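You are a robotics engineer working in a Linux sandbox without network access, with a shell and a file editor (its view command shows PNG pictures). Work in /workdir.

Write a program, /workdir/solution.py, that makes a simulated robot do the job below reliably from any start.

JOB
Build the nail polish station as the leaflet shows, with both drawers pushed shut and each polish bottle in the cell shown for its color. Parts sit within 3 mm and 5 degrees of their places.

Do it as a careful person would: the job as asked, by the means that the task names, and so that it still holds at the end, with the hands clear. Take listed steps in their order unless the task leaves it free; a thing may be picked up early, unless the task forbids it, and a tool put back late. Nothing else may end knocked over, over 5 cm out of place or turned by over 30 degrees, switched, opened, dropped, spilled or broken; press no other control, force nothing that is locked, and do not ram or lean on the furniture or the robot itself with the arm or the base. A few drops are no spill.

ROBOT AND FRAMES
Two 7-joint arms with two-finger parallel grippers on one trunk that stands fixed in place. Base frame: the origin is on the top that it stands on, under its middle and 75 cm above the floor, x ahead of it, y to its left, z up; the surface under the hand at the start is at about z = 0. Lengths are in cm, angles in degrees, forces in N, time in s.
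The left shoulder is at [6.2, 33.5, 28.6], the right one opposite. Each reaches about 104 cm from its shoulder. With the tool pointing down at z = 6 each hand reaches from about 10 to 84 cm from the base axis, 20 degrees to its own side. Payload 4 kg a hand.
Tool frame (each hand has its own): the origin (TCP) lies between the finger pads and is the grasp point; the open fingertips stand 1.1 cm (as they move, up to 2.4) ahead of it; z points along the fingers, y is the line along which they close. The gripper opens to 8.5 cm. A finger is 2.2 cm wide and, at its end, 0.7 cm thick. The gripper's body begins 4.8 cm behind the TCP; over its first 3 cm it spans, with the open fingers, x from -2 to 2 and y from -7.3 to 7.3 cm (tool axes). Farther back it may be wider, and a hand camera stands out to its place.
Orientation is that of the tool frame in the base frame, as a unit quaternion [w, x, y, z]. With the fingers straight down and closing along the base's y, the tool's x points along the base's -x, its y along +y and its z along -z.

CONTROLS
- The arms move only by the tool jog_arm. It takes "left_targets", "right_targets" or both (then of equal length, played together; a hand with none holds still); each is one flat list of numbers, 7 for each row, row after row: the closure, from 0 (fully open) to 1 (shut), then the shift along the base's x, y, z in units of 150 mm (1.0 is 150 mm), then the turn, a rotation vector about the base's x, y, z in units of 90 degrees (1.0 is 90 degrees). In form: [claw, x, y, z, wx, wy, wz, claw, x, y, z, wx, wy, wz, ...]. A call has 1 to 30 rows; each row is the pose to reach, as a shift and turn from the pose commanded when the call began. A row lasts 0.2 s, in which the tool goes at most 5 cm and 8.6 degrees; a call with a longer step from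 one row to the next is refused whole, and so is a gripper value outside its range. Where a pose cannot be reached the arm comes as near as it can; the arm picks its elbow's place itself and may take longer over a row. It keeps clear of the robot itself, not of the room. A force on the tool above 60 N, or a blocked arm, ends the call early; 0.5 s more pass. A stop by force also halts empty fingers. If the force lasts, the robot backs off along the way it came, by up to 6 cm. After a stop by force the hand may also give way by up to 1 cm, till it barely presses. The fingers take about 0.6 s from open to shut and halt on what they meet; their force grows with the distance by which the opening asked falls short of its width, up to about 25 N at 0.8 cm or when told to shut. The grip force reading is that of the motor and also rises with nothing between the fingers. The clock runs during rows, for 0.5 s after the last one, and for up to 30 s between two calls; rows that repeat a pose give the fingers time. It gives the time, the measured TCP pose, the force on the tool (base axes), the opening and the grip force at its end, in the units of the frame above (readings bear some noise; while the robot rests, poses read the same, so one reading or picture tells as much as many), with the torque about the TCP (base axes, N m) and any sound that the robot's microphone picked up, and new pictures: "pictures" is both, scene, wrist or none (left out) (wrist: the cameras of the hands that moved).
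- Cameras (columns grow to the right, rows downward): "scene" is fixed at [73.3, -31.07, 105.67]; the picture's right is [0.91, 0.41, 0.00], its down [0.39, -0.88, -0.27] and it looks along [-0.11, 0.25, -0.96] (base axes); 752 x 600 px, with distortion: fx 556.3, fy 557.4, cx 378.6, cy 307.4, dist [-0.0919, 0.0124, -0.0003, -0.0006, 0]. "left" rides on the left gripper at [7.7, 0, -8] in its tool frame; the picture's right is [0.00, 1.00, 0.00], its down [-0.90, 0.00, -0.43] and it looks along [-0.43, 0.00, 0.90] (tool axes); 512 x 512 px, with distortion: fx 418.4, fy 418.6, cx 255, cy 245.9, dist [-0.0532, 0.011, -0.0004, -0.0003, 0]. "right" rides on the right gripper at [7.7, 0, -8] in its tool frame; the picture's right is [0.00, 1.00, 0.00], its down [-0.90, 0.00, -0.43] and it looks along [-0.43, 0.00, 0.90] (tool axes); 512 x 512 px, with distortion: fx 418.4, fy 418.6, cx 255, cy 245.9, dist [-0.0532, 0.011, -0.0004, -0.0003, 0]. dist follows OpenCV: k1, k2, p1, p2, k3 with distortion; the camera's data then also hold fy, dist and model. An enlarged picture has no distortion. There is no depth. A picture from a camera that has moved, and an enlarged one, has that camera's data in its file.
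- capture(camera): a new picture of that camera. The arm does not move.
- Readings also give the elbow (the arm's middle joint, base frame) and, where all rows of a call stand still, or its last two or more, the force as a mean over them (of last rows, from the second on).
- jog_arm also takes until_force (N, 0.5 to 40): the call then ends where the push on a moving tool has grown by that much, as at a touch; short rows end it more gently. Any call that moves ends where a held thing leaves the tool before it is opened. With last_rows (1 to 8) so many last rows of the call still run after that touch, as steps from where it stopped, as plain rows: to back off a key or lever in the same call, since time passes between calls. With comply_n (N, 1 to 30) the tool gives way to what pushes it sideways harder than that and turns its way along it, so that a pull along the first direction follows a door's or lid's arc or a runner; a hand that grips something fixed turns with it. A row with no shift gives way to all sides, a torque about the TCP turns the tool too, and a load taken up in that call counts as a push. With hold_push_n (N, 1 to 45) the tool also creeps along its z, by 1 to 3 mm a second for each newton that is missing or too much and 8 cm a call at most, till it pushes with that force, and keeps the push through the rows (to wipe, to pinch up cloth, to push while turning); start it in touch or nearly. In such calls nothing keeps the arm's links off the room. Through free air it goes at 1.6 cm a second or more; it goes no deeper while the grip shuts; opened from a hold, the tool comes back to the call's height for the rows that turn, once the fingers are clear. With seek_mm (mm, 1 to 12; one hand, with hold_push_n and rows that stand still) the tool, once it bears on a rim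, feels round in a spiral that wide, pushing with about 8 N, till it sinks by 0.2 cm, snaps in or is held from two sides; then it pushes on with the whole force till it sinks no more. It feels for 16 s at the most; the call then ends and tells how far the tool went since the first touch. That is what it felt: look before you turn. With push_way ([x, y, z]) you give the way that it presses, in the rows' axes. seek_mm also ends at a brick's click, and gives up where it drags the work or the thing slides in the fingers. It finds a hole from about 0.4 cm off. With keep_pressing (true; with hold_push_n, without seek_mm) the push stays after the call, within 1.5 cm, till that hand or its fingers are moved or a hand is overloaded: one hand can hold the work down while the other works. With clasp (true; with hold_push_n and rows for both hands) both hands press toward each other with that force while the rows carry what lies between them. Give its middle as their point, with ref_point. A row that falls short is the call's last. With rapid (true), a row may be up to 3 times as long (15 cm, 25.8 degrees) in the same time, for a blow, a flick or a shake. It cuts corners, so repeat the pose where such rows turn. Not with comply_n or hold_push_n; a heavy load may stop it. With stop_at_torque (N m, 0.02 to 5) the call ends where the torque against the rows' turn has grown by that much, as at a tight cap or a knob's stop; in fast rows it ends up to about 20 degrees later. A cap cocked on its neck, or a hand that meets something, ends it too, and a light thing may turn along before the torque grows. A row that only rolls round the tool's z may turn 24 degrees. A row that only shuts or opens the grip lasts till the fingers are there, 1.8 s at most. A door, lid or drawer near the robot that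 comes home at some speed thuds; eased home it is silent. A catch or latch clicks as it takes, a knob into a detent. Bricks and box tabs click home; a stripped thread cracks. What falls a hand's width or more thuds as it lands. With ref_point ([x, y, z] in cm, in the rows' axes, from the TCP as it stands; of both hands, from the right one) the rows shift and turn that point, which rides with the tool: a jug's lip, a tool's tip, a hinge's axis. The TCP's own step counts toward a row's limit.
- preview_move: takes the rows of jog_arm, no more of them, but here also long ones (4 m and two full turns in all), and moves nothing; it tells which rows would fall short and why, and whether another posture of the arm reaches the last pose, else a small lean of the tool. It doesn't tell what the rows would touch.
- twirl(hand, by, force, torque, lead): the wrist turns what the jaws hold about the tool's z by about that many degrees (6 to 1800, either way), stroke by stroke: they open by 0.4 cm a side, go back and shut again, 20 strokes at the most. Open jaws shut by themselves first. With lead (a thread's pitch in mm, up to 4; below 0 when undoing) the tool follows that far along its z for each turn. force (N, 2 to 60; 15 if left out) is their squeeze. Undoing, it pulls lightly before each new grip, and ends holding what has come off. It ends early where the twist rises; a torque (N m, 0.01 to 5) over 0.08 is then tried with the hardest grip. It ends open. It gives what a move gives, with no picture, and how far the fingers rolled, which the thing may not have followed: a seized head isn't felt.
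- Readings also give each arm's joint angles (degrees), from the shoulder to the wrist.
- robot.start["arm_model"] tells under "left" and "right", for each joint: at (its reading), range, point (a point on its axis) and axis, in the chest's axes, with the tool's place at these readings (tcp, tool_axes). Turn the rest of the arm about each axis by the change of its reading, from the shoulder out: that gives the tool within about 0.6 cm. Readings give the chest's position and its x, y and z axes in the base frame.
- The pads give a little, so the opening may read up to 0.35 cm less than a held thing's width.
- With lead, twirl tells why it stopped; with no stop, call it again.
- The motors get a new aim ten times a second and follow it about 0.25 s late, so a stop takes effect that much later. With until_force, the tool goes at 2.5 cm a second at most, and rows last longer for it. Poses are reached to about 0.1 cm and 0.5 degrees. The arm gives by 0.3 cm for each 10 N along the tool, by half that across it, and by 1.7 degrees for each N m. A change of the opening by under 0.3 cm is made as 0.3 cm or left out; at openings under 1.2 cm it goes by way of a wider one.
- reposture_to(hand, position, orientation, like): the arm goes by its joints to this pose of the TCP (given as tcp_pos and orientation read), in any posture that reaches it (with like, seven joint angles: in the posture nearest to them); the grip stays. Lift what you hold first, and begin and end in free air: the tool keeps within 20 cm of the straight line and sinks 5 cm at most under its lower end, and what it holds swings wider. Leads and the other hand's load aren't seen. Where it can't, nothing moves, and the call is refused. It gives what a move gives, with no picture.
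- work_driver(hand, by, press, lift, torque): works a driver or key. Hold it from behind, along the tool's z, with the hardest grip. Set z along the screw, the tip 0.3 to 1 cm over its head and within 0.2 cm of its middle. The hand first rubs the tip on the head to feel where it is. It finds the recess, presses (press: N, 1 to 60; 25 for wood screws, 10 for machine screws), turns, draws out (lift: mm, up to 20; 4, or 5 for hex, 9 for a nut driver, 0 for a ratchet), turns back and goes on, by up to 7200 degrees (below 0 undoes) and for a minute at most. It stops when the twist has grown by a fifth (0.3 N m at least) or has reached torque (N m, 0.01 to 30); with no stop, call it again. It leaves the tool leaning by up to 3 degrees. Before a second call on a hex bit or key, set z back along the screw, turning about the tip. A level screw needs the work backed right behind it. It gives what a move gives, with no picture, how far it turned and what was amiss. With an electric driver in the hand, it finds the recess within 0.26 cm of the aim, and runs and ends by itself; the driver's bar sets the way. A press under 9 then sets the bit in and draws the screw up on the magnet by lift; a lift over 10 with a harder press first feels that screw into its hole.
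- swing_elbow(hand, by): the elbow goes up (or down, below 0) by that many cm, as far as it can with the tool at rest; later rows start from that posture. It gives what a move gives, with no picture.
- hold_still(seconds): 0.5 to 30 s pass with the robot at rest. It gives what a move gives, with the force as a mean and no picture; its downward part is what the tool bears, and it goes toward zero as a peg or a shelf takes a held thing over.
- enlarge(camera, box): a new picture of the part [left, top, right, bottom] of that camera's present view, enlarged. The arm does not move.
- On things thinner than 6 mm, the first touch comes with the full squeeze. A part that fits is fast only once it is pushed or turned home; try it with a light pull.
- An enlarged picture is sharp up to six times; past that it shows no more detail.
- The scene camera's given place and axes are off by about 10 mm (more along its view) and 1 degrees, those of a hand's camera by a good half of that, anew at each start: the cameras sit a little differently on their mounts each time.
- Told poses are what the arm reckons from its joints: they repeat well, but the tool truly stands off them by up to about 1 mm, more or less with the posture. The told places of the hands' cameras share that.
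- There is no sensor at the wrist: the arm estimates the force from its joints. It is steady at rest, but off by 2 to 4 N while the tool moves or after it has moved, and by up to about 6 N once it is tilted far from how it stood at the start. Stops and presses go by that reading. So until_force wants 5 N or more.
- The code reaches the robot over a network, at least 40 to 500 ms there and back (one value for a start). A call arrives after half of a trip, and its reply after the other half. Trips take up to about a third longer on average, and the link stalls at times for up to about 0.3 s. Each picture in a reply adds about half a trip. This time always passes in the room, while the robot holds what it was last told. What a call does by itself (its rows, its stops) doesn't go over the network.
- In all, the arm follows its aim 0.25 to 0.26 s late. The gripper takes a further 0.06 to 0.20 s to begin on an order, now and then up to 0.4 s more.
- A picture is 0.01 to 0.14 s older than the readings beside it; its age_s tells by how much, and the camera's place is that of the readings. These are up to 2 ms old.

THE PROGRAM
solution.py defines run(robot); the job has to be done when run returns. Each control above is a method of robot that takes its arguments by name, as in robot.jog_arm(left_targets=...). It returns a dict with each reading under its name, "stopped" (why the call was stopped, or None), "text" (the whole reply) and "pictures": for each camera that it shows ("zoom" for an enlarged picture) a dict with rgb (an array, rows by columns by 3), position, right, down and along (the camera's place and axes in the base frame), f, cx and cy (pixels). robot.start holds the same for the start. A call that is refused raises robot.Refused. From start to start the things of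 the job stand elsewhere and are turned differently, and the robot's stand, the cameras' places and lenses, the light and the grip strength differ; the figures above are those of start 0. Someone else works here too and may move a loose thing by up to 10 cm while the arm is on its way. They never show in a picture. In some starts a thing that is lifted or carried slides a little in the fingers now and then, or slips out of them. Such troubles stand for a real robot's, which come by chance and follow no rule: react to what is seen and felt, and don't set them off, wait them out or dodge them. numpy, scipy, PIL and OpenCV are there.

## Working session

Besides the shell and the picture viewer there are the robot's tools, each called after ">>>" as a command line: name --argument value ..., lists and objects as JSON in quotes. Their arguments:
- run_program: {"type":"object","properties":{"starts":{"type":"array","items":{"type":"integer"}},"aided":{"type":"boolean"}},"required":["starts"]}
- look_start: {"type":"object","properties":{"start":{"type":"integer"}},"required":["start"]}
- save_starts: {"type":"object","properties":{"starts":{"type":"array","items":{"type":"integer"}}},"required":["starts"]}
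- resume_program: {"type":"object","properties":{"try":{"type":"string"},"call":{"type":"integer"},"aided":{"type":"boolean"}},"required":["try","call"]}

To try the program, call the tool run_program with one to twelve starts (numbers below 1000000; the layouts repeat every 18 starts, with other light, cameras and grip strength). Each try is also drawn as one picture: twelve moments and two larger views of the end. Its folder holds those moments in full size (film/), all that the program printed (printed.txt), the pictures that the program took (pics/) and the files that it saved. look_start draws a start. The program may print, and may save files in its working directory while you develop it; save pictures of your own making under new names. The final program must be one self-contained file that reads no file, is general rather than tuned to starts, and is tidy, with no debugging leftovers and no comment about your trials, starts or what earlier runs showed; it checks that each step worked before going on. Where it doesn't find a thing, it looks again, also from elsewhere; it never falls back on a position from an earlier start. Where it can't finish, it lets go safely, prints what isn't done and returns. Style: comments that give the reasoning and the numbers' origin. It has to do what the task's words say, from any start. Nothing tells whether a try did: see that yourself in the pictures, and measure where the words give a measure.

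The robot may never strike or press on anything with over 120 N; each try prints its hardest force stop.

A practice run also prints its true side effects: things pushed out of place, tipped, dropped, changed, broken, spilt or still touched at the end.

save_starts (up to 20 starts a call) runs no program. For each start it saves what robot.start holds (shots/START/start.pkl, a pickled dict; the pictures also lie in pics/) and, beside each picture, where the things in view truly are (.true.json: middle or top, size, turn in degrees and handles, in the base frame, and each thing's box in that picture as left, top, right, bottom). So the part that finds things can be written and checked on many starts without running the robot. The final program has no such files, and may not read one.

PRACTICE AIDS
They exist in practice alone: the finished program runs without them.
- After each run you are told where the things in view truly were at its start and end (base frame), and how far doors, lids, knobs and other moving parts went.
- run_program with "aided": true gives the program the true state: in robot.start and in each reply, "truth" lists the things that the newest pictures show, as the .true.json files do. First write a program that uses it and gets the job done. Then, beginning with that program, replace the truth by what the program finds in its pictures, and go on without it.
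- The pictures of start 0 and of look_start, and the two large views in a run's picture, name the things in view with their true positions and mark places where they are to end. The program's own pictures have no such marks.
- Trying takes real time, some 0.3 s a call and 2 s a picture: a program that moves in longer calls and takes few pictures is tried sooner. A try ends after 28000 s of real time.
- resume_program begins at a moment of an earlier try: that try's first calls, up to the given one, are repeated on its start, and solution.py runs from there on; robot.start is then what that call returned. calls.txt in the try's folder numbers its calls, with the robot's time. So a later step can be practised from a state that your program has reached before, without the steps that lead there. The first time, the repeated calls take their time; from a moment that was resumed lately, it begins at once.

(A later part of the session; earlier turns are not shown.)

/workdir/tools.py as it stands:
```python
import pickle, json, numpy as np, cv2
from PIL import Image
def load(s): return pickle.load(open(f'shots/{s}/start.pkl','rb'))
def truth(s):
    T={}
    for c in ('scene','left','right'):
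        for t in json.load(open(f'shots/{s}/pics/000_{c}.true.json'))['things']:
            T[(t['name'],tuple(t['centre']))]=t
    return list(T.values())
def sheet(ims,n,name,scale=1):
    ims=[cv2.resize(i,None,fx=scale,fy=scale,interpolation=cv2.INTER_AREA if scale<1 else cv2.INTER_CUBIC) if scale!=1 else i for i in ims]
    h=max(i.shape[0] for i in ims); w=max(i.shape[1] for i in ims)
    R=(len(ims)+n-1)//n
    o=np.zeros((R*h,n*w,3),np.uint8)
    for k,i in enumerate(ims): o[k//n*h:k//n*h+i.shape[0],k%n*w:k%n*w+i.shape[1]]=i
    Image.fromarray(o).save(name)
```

```bash
cd /workdir && cat src/f_look.py src/g_find.py
```

```text
# --------------------------------------------------------------------------
# Aiming the cameras.
# --------------------------------------------------------------------------

def camera_on(point, azimuth, elevation, distance, roll=0):
    """The tool pose whose camera looks down at point, heading along azimuth."""
    camera = (turn('z', azimuth) @ turn('y', elevation - 90) @ turn('z', roll)
              @ turn('y', 25.46) @ DOWN @ CAMERA)
    # The point is to show a little above the picture's middle, clear of the fingers.
    camera[:3, 3] = point - distance * camera[:3, :3] @ unit((0, -0.1, 1))
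    return camera @ inverse(CAMERA)


def frame_on(view, points):
    """The square of a view's pixels that holds the points, for an enlarged picture."""
    pixels = np.clip(view.project(points), 0, view.size)
    low, high = pixels.min(axis=0), pixels.max(axis=0)
    side = np.clip(1.15 * (high - low).max() + 16, view.size.min() / 5, view.size.min())
    corner = np.clip((low + high - side) / 2, 0, view.size - side)
    return [*corner, *(corner + side)]


class Looker(Room):
    """A room with cameras: the scene camera (hand None), and one on each hand."""

    def __init__(self, robot):
        super().__init__(robot)
        self.scene_mount = Estimate(np.eye(4), (1, 1, 2, 1, 1, 1))
        self.scene_cast = np.ones(3)

    def picture(self, hand=None, box=None):
        """A picture that knows where the robot itself is in the way."""
        if hand:
            view = hand.picture(box)
        else:
            mount = Estimate(self.scene_mount.pose, (0.3, 0.3, 0.3, 0.15, 0.15, 0.3))
            view = self.link.picture('scene', mount, self.scene_cast, box)
        for arm in self.hands:
            view.blockers.append((arm.tool, finger_boxes(round(arm.gap, 1))))
            if arm is not hand:
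                links = arm.chain.spheres(arm.joints)[0]
                view.blockers += [(arm.tool, HAND_BOXES),
                                  (np.eye(4), np.stack([links - LINK_RADIUS, links + LINK_RADIUS], axis=1))]
        return view

    def close_up(self, hand, points):
        """A plain picture and, where that gains anything, one enlarged on the points."""
        plain = self.picture(hand)
        box = frame_on(plain, points)
        if box[2] - box[0] > 0.7 * plain.size.min():
            return [plain]
        large = self.picture(hand, box)
        large.mount = plain.mount
        return [plain, large]

    def viewpoints(self, hand, points, elevations, distances, busy=(), merit=None, ignore=()):
        """Tool poses from which the hand's camera sees the points, the best first.

        busy are postures that the other arm will take meanwhile; the last of them blocks the view.
        merit rates a camera's place beyond what it sees of the points.
        """
        centre = (points.min(axis=0) + points.max(axis=0)) / 2
        poses = [camera_on(centre, azimuth, elevation, distance, roll) for azimuth in range(0, 360, 20)
                 for elevation in elevations for distance in distances for roll in (0, 90, 180, 270)]
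        ray = apply(inverse(hand.tool @ CAMERA), centre)
        if ray[2] < max(distances) + 5 and np.all(np.abs(ray[:2] / ray[2] + (0, 0.1)) < 0.2):
            poses.append(hand.tool)     # it may do to stay
        joints, spare = hand.chain.solve(poses)
        screens = [(thing.pose, thing.shape.boxes) for thing in self.standing(*ignore)
                   if np.linalg.norm(thing.middle - centre) < thing.radius + max(distances)]
        screens += [(body.tools[-1], np.r_[finger_boxes(body.gap), HAND_BOXES]) for body in busy[-1:]]
        scores, seen = np.full(len(poses), -np.inf), {}
        for i in np.flatnonzero(spare > SPARE):
            eye = (poses[i] @ CAMERA)[:3, 3]
            place = tuple(np.round(eye / 4))
            if place not in seen:
                seen[place] = 1 - np.any([hidden(points, eye, *screen) for screen in screens], axis=0).mean()
            way = np.abs(joints[i] - hand.joints).max()
            scores[i] = (seen[place] + (merit(eye) if merit else 0) + min(spare[i], 20) / 200
                         - way / 1000 + 0.1 * (way < 3))
        for i in np.argsort(-scores)[:np.isfinite(scores).sum()]:
            body = self.body(hand, joints[i], poses[i])
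            if (all(body.from_body(other) > ARMS_APART for other in busy)
                    and body.from_things(self.standing(), 1.5) > 3):
                yield poses[i]

    def go_and_see(self, hand, viewpoints):
        """Take the hand to the first of the viewpoints that it has a way to. False if there is none."""
        for pose in itertools.islice(viewpoints, 6):
            if apart(hand.tool, pose)[0] < 0.5:
                return True
            if self.route(hand, pose):
                self.travel(hand, pose)
                return True
        return False


# --------------------------------------------------------------------------
# Finding things anywhere in a picture.
# --------------------------------------------------------------------------

def sweep(view, shape, heights, cell, lift=0.0, count=6):
    """The upright poses, lift above the table, at which the shape's level edges fit best.

    The picture is laid flat at each of the edges' heights and turned step by step. The edges
    then run along rows and columns, and a correlation scores all places at once.
    """
    half = int(65 / cell)
    grid = np.stack(np.meshgrid(*[np.arange(-half, half + 1) * cell] * 2), axis=-1)
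    size = int(np.abs(shape.points[:, :2]).max() / cell) + 1
    best = []
    for yaw in np.arange(0, 90, 3):
        frame = shift(47, 0, lift) @ turn('z', yaw)
        scores = np.zeros((4,) + grid.shape[:2], np.float32)
        for height in heights:
            pixels = view.project(apply(frame, np.dstack([grid, np.full(grid.shape[:2], height)])))
            flat = np.log(view.colours(pixels) + 8)
            steps = [np.roll(flat, -1, axis) - np.roll(flat, 1, axis) for axis in (1, 0)]
            seen = view.inside(pixels, 3)
            rise = [np.tanh(step.mean(axis=2) / 0.2) * seen for step in steps]
            change = [np.tanh(np.linalg.norm(step, axis=2) / 0.4) * seen for step in steps]
            level = (np.abs(shape.along[:, 2]) < 0.9) & (np.abs(shape.points[:, 2] - height) < cell)
            for quarter in range(4):
                spin = turn('z', 90 * quarter)
                spots = np.round(apply(spin, shape.points[level])[:, 1::-1] / cell).astype(int) + size
                outward, polarity = apply(spin, shape.outward[level]).round(), shape.polarity[level]
                # An edge of known sense scores by its sign; any other by running the right way.
                for channel, weights in ((rise[0], -outward[:, 0] * polarity), (rise[1], -outward[:, 1] * polarity),
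                                         (change[0] - change[1], np.where(outward[:, 0], 1, -1) * (polarity == 0))):
                    if np.any(weights):
                        kernel = np.zeros((2 * size + 1,) * 2, np.float32)
                        np.add.at(kernel, tuple(spots.T), weights)
                        scores[quarter] += cv2.filter2D(channel, -1, kernel, borderType=cv2.BORDER_CONSTANT)
        for quarter, score in enumerate(scores):
            for _ in range(3):
                _, peak, _, (column, row) = cv2.minMaxLoc(score)
                best.append((peak, frame @ shift(*grid[row, column]) @ turn('z', 90 * quarter)))
                cv2.circle(score, (column, row), int(4 / cell), 0, -1)
    poses = []
    for _, pose in sorted(best, key=lambda entry: -entry[0]):
        if len(poses) < count and all(np.any(np.array(apart(pose, kept)) > (3, 20)) for kept in poses):
            poses.append(pose)
    return poses


def colour_cast(view):
    """Gains that make white things white. The table, a pale green, is the greenest large area."""
    logs = np.log(view.smooth + 4)
    green = logs[..., 1] - (logs[..., 0] + logs[..., 2]) / 2
    table = np.median(view.smooth[green > np.percentile(green, 85)], axis=0)
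    return table[1] / table * (0.98, 1.0, 0.93)


# Range of hue and least saturation, measured on the bottles in dim and in overexposed pictures.
# Bamboo has orange's hue or nearly, but is paler.
COLOURS = {'red': (348, 370, 0.42), 'orange': (13, 30, 0.57), 'yellow': (41, 68, 0.42), 'green': (85, 150, 0.27),
           'teal': (160, 200, 0.33), 'blue': (205, 238, 0.36), 'purple': (243, 284, 0.24), 'pink': (287, 346, 0.16)}


def coloured(view, colour):
    """A mask of the pixels that have the colour."""
    # The cameras flatten what is nearly too bright, which would turn orange yellow and pink purple.
    bright = view.smooth + 1.2 * np.maximum(view.smooth - 220, 0)
    hue, saturation, value = cv2.split(cv2.cvtColor(np.float32(bright * view.cast), cv2.COLOR_RGB2HSV))
    low, high, least = COLOURS[colour]
    return ((hue - low) % 360 < high - low) & (saturation > least) & (value > 40)


def cover(view, things):
    """A mask of the pixels that lie within the outlines of the things' boxes."""
    mask = np.zeros(view.rgb.shape[:2], np.uint8)
    for thing in things:
        corners = apply(thing.pose, box_points(thing.shape.boxes, 100))
        if np.all(apply(inverse(view.pose), corners)[:, 2] > 1):
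            cv2.fillConvexPoly(mask, cv2.convexHull(view.project(corners).astype(np.int32)), 1)
    return mask > 0


BOTTLE_RADIUS = 1.7


def lying(x, y, floor, heading):
    """The pose of a bottle that lies with its flask at (x, y), the cap toward heading."""
    return shift(x, y, floor + BOTTLE_RADIUS) @ turn('z', heading) @ turn('y', 90) @ shift(0, 0, -2)


def spot_bottle(view, colour, floor_at, allowed):
    """In which pose a bottle's outline overlaps a patch of the colour best, and how well (1 at most)."""
    per_cm = view.focal[0] * max(-view.pose[2, 2], 0.5) / (view.pose[2, 3] - 2.5)
    scale = min(1.0, 9 / per_cm)    # 9 pixels to the cm are enough
    per_cm *= scale
    patches = cv2.resize(np.float32(coloured(view, colour) & allowed), None, fx=scale, fy=scale,
                         interpolation=cv2.INTER_AREA)
    # Closing fills the holes that lettering and highlights leave.
    patches = cv2.morphologyEx(patches, cv2.MORPH_CLOSE, np.ones((2 * int(0.4 * per_cm) + 1,) * 2))
    peaks = cv2.blur(patches, (int(2.5 * per_cm),) * 2) - cv2.blur(patches, (int(9 * per_cm),) * 2)
    border, play, best = int(9 * per_cm), int(2.5 * per_cm), (0.0, None)
    patches = cv2.copyMakeBorder(patches, *[border] * 4, cv2.BORDER_CONSTANT)
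    for _ in range(4):
        _, peak, _, (column, row) = cv2.minMaxLoc(peaks)
        if peak < 0.15:
            break
        cv2.circle(peaks, (column, row), int(4 * per_cm), 0, -1)
        pixel = (np.array([column, row]) + 0.5) / scale - 0.5
        x, y, _ = view.on_plane(pixel, 2.5)
        floor, window = floor_at(x, y), patches[row:row + 2 * border, column:column + 2 * border]
        for pose in [shift(x, y, floor)] + [lying(x, y, floor, heading) for heading in range(0, 360, 15)]:
            inside = np.zeros((2 * (border - play),) * 2, np.float32)
            for _, pixels in BOTTLE.hulls(view, inverse(view.pose) @ pose):
                cv2.fillConvexPoly(inside, np.int32(16 * ((pixels - pixel) * scale + border - play)), 1, shift=4)
            _, shared, _, spot = cv2.minMaxLoc(cv2.matchTemplate(window, inside, cv2.TM_CCORR))
            overlap = shared / (inside.sum() + window.sum() - shared)
            if overlap > best[0]:
                moved = view.on_plane(pixel + np.subtract(spot, play) / scale, 2.5) - (x, y, 2.5)
                best = overlap, shift(*moved) @ pose
    return best
```

```bash
cd /workdir && cat src/h_survey.py devtail.py exp.py dev.py
```

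```text
# --------------------------------------------------------------------------
# What is where on the table.
# --------------------------------------------------------------------------

FLAT = (1, 1, 0.1, 0.3, 0.3, 3)     # spreads of a pose that is roughly known and lies flat
LOOSE = (1, 1, 0.6, 4, 4, 4)        # of one that may also lean on the edge of the mat


class Surveyor(Looker):
    """Finds the things, and finds them again when they have moved."""

    def survey(self):
        """Find everything, and how each camera really sits."""
        for hand in self.hands:     # nothing on the table is known yet: go over all of it
            hand.line(raised(hand.tool, max(40 - hand.tool[2, 3], 0)))
        self.clear_view()
        view = self.picture()
        self.scene_cast = view.cast = colour_cast(view)
        self.leaflet = self.add('leaflet', LEAFLET, sweep(view, LEAFLET, range(1, 26, 4), 1.0)[0])
        self.fit_leaflet(view)
        self.base = self.add('base', BASE)
        self.locate(self.base)
        for hand in self.hands:
            self.calibrate(hand)
            self.park(hand)

        # The base, now well known, places the scene camera; rack and mat give its tilt and scale.
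        view = self.picture()
        self.find_rack(view)
        seen = Thing('base', BASE, self.base.pose)
        search([view], seen, moves(x=(4, 0.25), y=(4, 0.25), rz=(3, 1.5)), 0.25)
        correction = self.base.pose @ inverse(seen.pose)
        self.scene_mount.pose = inverse(view.told) @ correction @ view.pose
        views = [view] + [self.close_up(None, thing.corners)[-1] for thing in (self.base, self.full_rack)]
        for each in views:
            each.mount = self.scene_mount
        for thing in (self.full_rack, self.mat, self.leaflet):
            thing.believe(correction @ thing.pose, (2, 2, 0.05, 0.1, 0.1, 3))
        fit([(each, thing) for each in views for thing in (self.base, self.full_rack, self.mat)],
            [self.scene_mount, self.full_rack, self.mat], reaches=(1, 0.6, 0.4, 0.25, 0.15, 0.1))
        self.fit_leaflet(view)
        self.rack = self.add('rack', RACK, self.full_rack.pose)
        self.racked = {self.add(name, shape, self.rack.pose @ pose): pose for name, shape, pose in RACKED}
        self.plates = list(self.racked)
        self.find_basket(view)
        self.tray = self.add('tray', TRAY)
        self.drawers = [self.add('drawer', DRAWER) for _ in range(2)]
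        self.bottles = {colour: self.add(f'{colour} bottle', BOTTLE) for colour in COLOURS}
        for thing in self.loose():
            self.find_in(view, None, thing) or self.locate(thing)

    def add(self, name, shape, pose=NOWHERE):
        self.things.append(Thing(name, shape, pose))
        return self.things[-1]

    def loose(self):
        return [thing for thing in self.standing() if thing.shape in (TRAY, DRAWER, BOTTLE) and thing.seat is None]

    def floor_at(self, x, y):
        """The height of what a thing at that place stands on."""
        heights = [thing.shape.size[2] for thing in self.things if thing.shape in (RACK, MAT, BASE)
                   and box_distance((x, y, 0.5), thing.pose, thing.shape.boxes) < 0]
        return max(heights, default=0.0)

    def clear_view(self):
        for hand in self.hands:
            self.park(hand)

    def calibrate(self, hand):
        """Find how the camera sits on its mount, from views of the base from four sides."""
        base = self.base
        for _ in range(3):
            centre, views, places = apply(base.pose, (0, 0, BASE_TOP)), [], []
            heading = np.degrees(np.arctan2(*(centre - hand.chain.shoulder)[1::-1]))
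            for side in (60, 140, 220, 300):
                poses = (camera_on(centre, heading + side + aside, 65, distance)
                         for distance in (28, 34) for aside in (0, 20, -20))
                if self.go_and_see(hand, poses):
                    views.append(self.picture(hand))
                    views[-1].mount = hand.mount
                    seen = Thing('base', BASE, base.pose)
                    search(views[-1:], seen, moves(x=(4, 0.25), y=(4, 0.25), rz=(4, 2)), 0.4)
                    places.append(step_between(base.pose, seen.pose))
            if len(views) > 2:
                # The mount's error points another way in each view, so it drops out of the mean.
                base.believe(levelled(stepped(base.pose, np.mean(places, axis=0)), 0), FLAT)
                hand.mount.believe(np.eye(4), hand.mount.spread)
                fit([(view, base) for view in views], [base, hand.mount],
                    reaches=(1.5, 1, 0.6, 0.4, 0.25, 0.15, 0.08, 0.06))
                if min(support(view, base)[0] for view in views) > 0.75:
                    hand.cast = np.median([colour_cast(view) for view in views], axis=0)
                    return
            self.locate(base)
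        raise Trouble(f'the {hand.name} camera gets no clear view of the base')

    def fit_leaflet(self, view):
        self.leaflet.believe(levelled(self.leaflet.pose, 0), (2, 2, 0.2, 2, 0.3, 3))
        fit([(view, self.leaflet)], [self.leaflet], reaches=(1.5, 1, 0.6, 0.4))

    def find_rack(self, view):
        """Rack and mat are dark slabs of about one size. The rack is the one with the flat parts."""
        slabs, racks = sweep(view, MAT, [0.8], 0.7, 0.2, count=4), []
        for pose in slabs:
            racks.append(Thing('rack', FULL_RACK, levelled(pose, 0), FLAT))
            search([view], racks[-1], moves(x=(1.5, 0.25), y=(2, 0.25), rz=(3, 1)), 0.25)
            fit([(view, racks[-1])], racks[-1:])
        self.full_rack = max(racks, key=lambda rack: support(view, rack)[0])
        mats = [pose for pose in slabs if apart(pose, self.full_rack.pose)[0] > 20]
        if support(view, self.full_rack)[0] < 0.55 or not mats:
            raise Trouble('the rack with the flat parts and the mat are not to be seen')
        self.mat = self.add('mat', MAT, levelled(mats[0], 0))
        fit([(view, self.mat)], [self.mat], reaches=(1, 0.6, 0.4))

    def find_basket(self, view):
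        """The basket is white like much else, but the towel in it is the one large orange patch."""
        _, _, sizes, centres = cv2.connectedComponentsWithStats(np.uint8(coloured(view, 'orange')))
        if len(sizes) > 1 and sizes[1:, cv2.CC_STAT_AREA].max() > 1200:     # about 40 square cm
            x, y, _ = view.on_plane(centres[1 + sizes[1:, cv2.CC_STAT_AREA].argmax()], 5.0)
            self.add('basket', BASKET, shift(x, y) @ turn('z', yaw_of(self.rack.pose)))

    def locate(self, thing):
        """Find a thing wherever it is: by the scene camera, else by the hands' from all over the table."""
        self.clear_view()
        last, thing.pose = thing.middle, NOWHERE
        if self.find_in(self.picture(), None, thing):
            return
        spots = [np.array((x, y, 0.0)) for x in (25, 50, 75) for y in (-45, -15, 15, 45)]
        for spot in sorted(spots, key=lambda spot: np.linalg.norm(spot - last)):
            hand = self.hands[int(spot[1] < 0)]
            if self.go_and_see(hand, self.viewpoints(hand, spot[None], (60, 80), (45,))):
                if self.find_in(self.picture(hand), hand, thing):
                    return
            self.park(hand)
        raise Trouble(f'the {thing.name} is nowhere to be seen')

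    def find_in(self, view, hand, thing):
        """Look for the thing all over a view that the camera still has. Returns whether it is there."""
        if thing.shape is BOTTLE:
            found = self.find_bottle(view, thing)
            if found:
                found = self.find_bottle(self.close_up(hand, box_about(thing.middle, 6))[-1], thing)
        else:
            found, top = False, thing.shape.size[2]
            for pose in sweep(view, thing.shape, [top], 0.3, 0.0 if thing.shape is BASE else 0.5):
                thing.pose = pose
                # One like it, or anything else that is known to be there, rules the place out.
                if all(box_distance(apply(pose, (0, 0, top / 2)), other.pose, other.shape.boxes) > 0
                       and apart(pose, other.pose)[0] > 5 for other in self.standing(thing)
                       if other.shape not in (MAT, RACK, BOTTLE)):
                    views = self.close_up(hand, box_about(thing.middle, thing.radius))[-1:]
                    if found := self.settle(views, thing, 1.0):
                        break
            if found and thing.shape is DRAWER:
                self.face_knob(views[-1], thing)
        if not found:
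            thing.pose = NOWHERE
        return found

    def find_bottle(self, view, bottle, within=None):
        """Find a bottle by its colour, if asked only near where it was. Returns whether it is there."""
        allowed = ~cover(view, [thing for thing in self.things if thing.shape in (LEAFLET, BASKET)])
        if within:
            allowed &= cover(view, [Thing('', Shape([[around(0, 2 * within)] * 3]), shift(*bottle.middle))])
        overlap, pose = spot_bottle(view, bottle.name.split()[0], self.floor_at, allowed)
        if overlap < 0.35 or np.linalg.norm(pose[:2, 3] - (40, 0)) > 75:
            return False
        upright = lean_of(pose) < 45
        bottle.believe(pose, (0.5, 0.5, 0.2, 1, 1, 0.1) if upright else (0.2, 0.5, 0.5, 10, 2, 0.1))
        fit([(view, bottle)], [bottle], self.standing(), (0.5, 0.3, 0.2, 0.12, 0.08))
        return True

    def settle(self, views, thing, within):
        """Fit a thing that rests within some cm of where it is thought. Returns whether it does."""
        others, before = self.standing(), thing.pose
        search(views, thing, moves(x=(within, 0.15), y=(within, 0.15), rz=(4, 2)), 0.2, others)
        if thing.shape is BASE:
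            thing.believe(levelled(thing.pose, 0), FLAT)
        else:
            thing.believe(thing.pose, LOOSE)
        fit([(view, thing) for view in views], [thing], others, (0.4, 0.4, 0.25, 0.15, 0.08, 0.06))
        share, count = support(views[-1], thing, others, 0.1)
        TRACE('settle', thing, views, share, count)  # DEV
        if share > 0.6 and count > 30:
            return True
        thing.pose = before
        return False

    @staticmethod
    def face_knob(view, drawer):
        """A drawer's rim is the same both ways round; its brass knob tells the front."""
        def brass(pose):
            red, green, blue = (view.colours(view.project(apply(pose, box_about((0, -5.9, 2.0), 0.4, 5))))
                                * view.cast + 10).T
            # Greener than bamboo, which may stand right beside it.
            return np.mean((green > 1.35 * blue) & (red > green) & (red < 1.35 * green))
        TRACE('knob', drawer, [view], brass(drawer.pose), brass(drawer.pose @ turn('z', 180)))  # DEV
        drawer.pose = max(drawer.pose, drawer.pose @ turn('z', 180), key=brass)


# ---- development only ----
import pickle, time, os
np.set_printoptions(precision=2,suppress=True,linewidth=150)
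CALLS=[0]; LOG=[]
_call=Link.call
def _counted(self,name,**k):
    r=_call(self,name,**k); CALLS[0]+=1; return r
Link.call=_counted
def _ls(self): return {k:(v if k!='readings' else {a:b for a,b in v.items() if a!='pictures'}) for k,v in self.__dict__.items() if k!='robot'}
Link.__getstate__=_ls
import io
class _P(pickle.Pickler):
    def reducer_override(self,o):
        if type(o).__name__ in globals() and globals()[type(o).__name__] is type(o) and type(o).__module__==Shape.__module__ and not isinstance(o,BaseException):
            st=o.__getstate__() if type(o) is Link else dict(o.__dict__)
            if type(o) is View: st.pop('smooth',None)
            if isinstance(o,Shape):
                for n,v in globals().items():
                    if v is o: return (eval,(n,))
            return (eval,('object.__new__(%s)'%type(o).__name__,),st)
        return NotImplemented
def dump(o,name):
    with open(name,'wb') as f: _P(f).dump(o)
class _U(pickle.Unpickler):
    def find_class(self,m,n):
        if n=='eval': return lambda s: eval(s,globals())
        return super().find_class(m,n)
def undump(name):
    with open(name,'rb') as f: return _U(f).load()
def wake(v):
    if not hasattr(v,'smooth'): v.smooth=cv2.GaussianBlur(v.rgb.astype(np.float32),(0,0),0.7)
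    return v
def checkpoint(job,label=''):
    dump((job,CALLS[0]),'ck_%d.pkl'%CALLS[0]); print('ck',CALLS[0],label,'t=%.0f'%job.link.readings['time_s'])
def resume(robot,path):
    job,CALLS[0]=undump(path); job.link.robot=robot; job.link.readings.update(robot.start); return job
def overlay(view,things,others=(),scale=1):
    wake(view)
    im=cv2.resize(view.rgb,None,fx=scale,fy=scale,interpolation=cv2.INTER_CUBIC) if scale!=1 else view.rgb.copy()
    for t in things:
        own,px,n,pol=seen_edges(view,t,others)
        if len(own)<1: continue
        off,c=find_edges(view,px,n,pol,3)
        for p,o,cc in zip(px,off,c):
            col=(0,255,0) if abs(o)<1.5 and cc>MIN_CONTRAST else (255,0,0)
            cv2.circle(im,tuple(np.round(((p+.5)*scale-.5)*16).astype(int).tolist()),12,col,-1,cv2.LINE_AA,4)
    return im
def strip(ims,name,n=4):
    h=max(i.shape[0] for i in ims); w=max(i.shape[1] for i in ims); n=min(n,len(ims))
    o=np.zeros(((len(ims)+n-1)//n*h,n*w,3),np.uint8)
    for k,i in enumerate(ims): o[k//n*h:k//n*h+i.shape[0],k%n*w:k%n*w+i.shape[1]]=i
    cv2.imwrite(name,o[...,::-1])
def true_pose(t):
    return shift(t['centre'][0],t['centre'][1],t['foot_top_z'][0])@turn('z',t['yaw'])
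NT=[0]; QUIET=set()
def TRACE(tag,thing,views,*vals,things=None):
    NT[0]+=1; os.makedirs('tr',exist_ok=True)
    with open('trace.txt','a') as f: print(NT[0],'c%d'%CALLS[0],tag,thing.name if thing else '',*[np.round(v,2) if not isinstance(v,(str,type(None))) else v for v in vals],file=f)
    if views and JOB: strip([overlay(v,things or [thing],JOB[0].things) for v in views],'tr/%03d_%s.jpg'%(NT[0],tag),3)
JOB=[]
def against_truth(job,tr):
    names={'station base':[job.base],'bamboo tray':[job.tray],'small drawer':job.drawers,'polish bottle':list(job.bottles.values()),'long panel':job.plates[3:4]}
    out=[]
    for t in tr:
        if t['name'] in names:
            m=min(names[t['name']],key=lambda x:np.linalg.norm(x.middle-t['centre']))
            d=m.middle-t['centre']; e='%s %.1f'%(m.name[:3],np.linalg.norm(d))
            if t['name']!='polish bottle': e+='/%.0f'%((yaw_of(m.pose)-t['yaw']+180)%360-180)
            if abs(lean_of(m.pose)-t['tilt'])>2.5: e+=' tilt %.0f/%.0f'%(lean_of(m.pose),t['tilt'])
            out.append(e)
    return ', '.join(out)
def run(robot):
    t0=time.time(); job=Surveyor(robot); JOB.append(job); job.survey()
    print(against_truth(job,robot.start['truth']),round(time.time()-t0),round(time.process_time()))
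    checkpoint(job,'surveyed'); v=job.picture(); strip([overlay(v,job.things,job.things,1.5)],'o.png')
# offline helpers: loads the sources as one namespace
import glob, sys
from tools import *
for _f in sorted(glob.glob('/workdir/src/[a-z]_*.py')): exec(compile(open(_f).read(),_f,'exec'))
np.set_printoptions(precision=3,suppress=True,linewidth=170)
class Th(Estimate):
    def __init__(s,shape,pose,spread): s.shape=shape; s.believe(pose,spread)
def draw(view,things,others=(),scale=1,found=True):
    im=cv2.resize(view.rgb,None,fx=scale,fy=scale,interpolation=cv2.INTER_CUBIC) if scale!=1 else view.rgb.copy()
    for t in things:
        own,px,n,pol=seen_edges(view,t,others)
        if len(own)<1: continue
        off,c=find_edges(view,px,n,pol,3)
        for p,o,cc in zip(px,off,c):
            col=(0,255,0) if abs(o)<1 and cc>MIN_CONTRAST else (255,0,0)
            cv2.circle(im,tuple(np.round(((p+.5)*scale-.5)*16).astype(int).tolist()),12,col,-1,cv2.LINE_AA,4)
    return im
def edge_report(views,thing,others=(),reach=4):
    # offset of each model edge along its outward direction (cm), per view
    sh=thing.shape; idx={tuple(p):i for i,p in enumerate(sh.points)}; res={}
    for k,v in enumerate(views):
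        own,px,n,pol=seen_edges(v,thing,others)
        if len(own)<3: continue
        off,c=find_edges(v,px,n,pol,reach); ii=np.array([idx[tuple(p)] for p in own])
        g=np.sum((v.project(apply(thing.pose,own+0.01*sh.outward[ii]))-px)*n,1)*100
        for i,o,cc,gg in zip(ii,off,c,g):
            if cc>4 and gg>3: res.setdefault((sh.names[i],tuple(sh.outward[i].tolist())),{}).setdefault(k,[]).append(o/gg)
    for key,r in res.items():
        m=np.array([np.median(x) for x in r.values()]); print(key,'%.3f'%np.median(m),m.round(2))
def ortho_dbg(v,pose,w,h,s=40,grid=True):
    gx,gy=np.meshgrid(np.arange(-w*s,w*s)/s,-np.arange(-h*s,h*s)/s)
    im=v.colours(v.project(apply(pose,np.stack([gx,gy,0*gx],-1)))).astype(np.uint8).copy()
    if grid:
        for i in range(-w,w): cv2.line(im,((i+w)*s,0),((i+w)*s,im.shape[0] if i%5==0 else 10),(255,0,0),1)
        for i in range(-h,h): cv2.line(im,(0,(i+h)*s),(im.shape[1] if i%5==0 else 10,(i+h)*s),(255,0,0),1)
    return im
```

View /workdir/runs/010_start4/o.png

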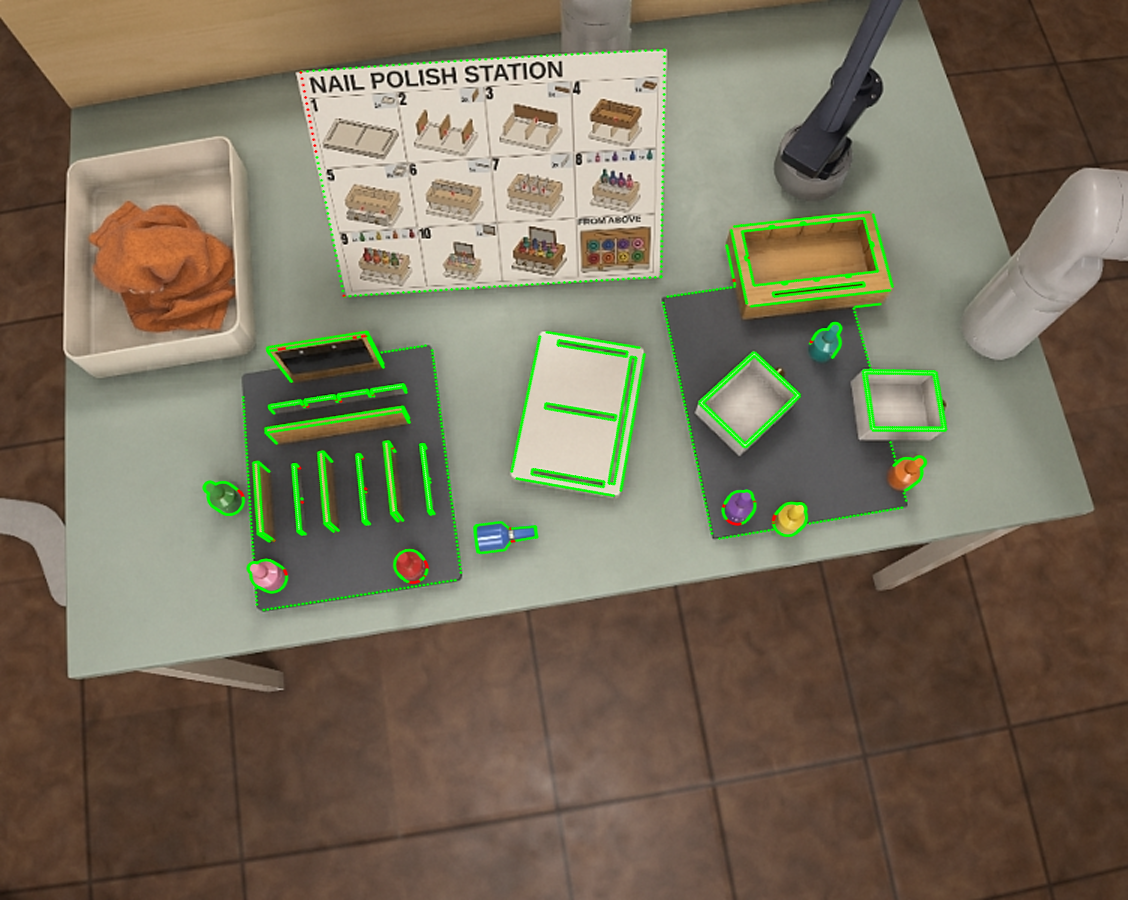

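```bash
cd /workdir && cat tools.py; nproc; free -g | head -2; ls v | head -80; python -c "
from tools import *
t=truth(0)
print(t[0])
"
```

```text
import pickle, json, numpy as np, cv2
from PIL import Image
def load(s): return pickle.load(open(f'shots/{s}/start.pkl','rb'))
def truth(s):
    T={}
    for c in ('scene','left','right'):
        for t in json.load(open(f'shots/{s}/pics/000_{c}.true.json'))['things']:
            T[(t['name'],tuple(t['centre']))]=t
    return list(T.values())
def sheet(ims,n,name,scale=1):
    ims=[cv2.resize(i,None,fx=scale,fy=scale,interpolation=cv2.INTER_AREA if scale<1 else cv2.INTER_CUBIC) if scale!=1 else i for i in ims]
    h=max(i.shape[0] for i in ims); w=max(i.shape[1] for i in ims)
    R=(len(ims)+n-1)//n
    o=np.zeros((R*h,n*w,3),np.uint8)
    for k,i in enumerate(ims): o[k//n*h:k//n*h+i.shape[0],k%n*w:k%n*w+i.shape[1]]=i
    Image.fromarray(o).save(name)
2
               total        used        free      shared  buff/cache   available
Mem:               3           0           3           0           0           3
a.png
b.png
c.png
leaf.png
parts.png
sc0.png
sc1.png
sc2.png
{'name': 'station base', 'centre': [51.5, -2.4, 0.9], 'size': [20.0, 13.7, 1.8], 'yaw': -82.0, 'tilt': 0, 'foot_top_z': [0.0, 1.8]}
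```

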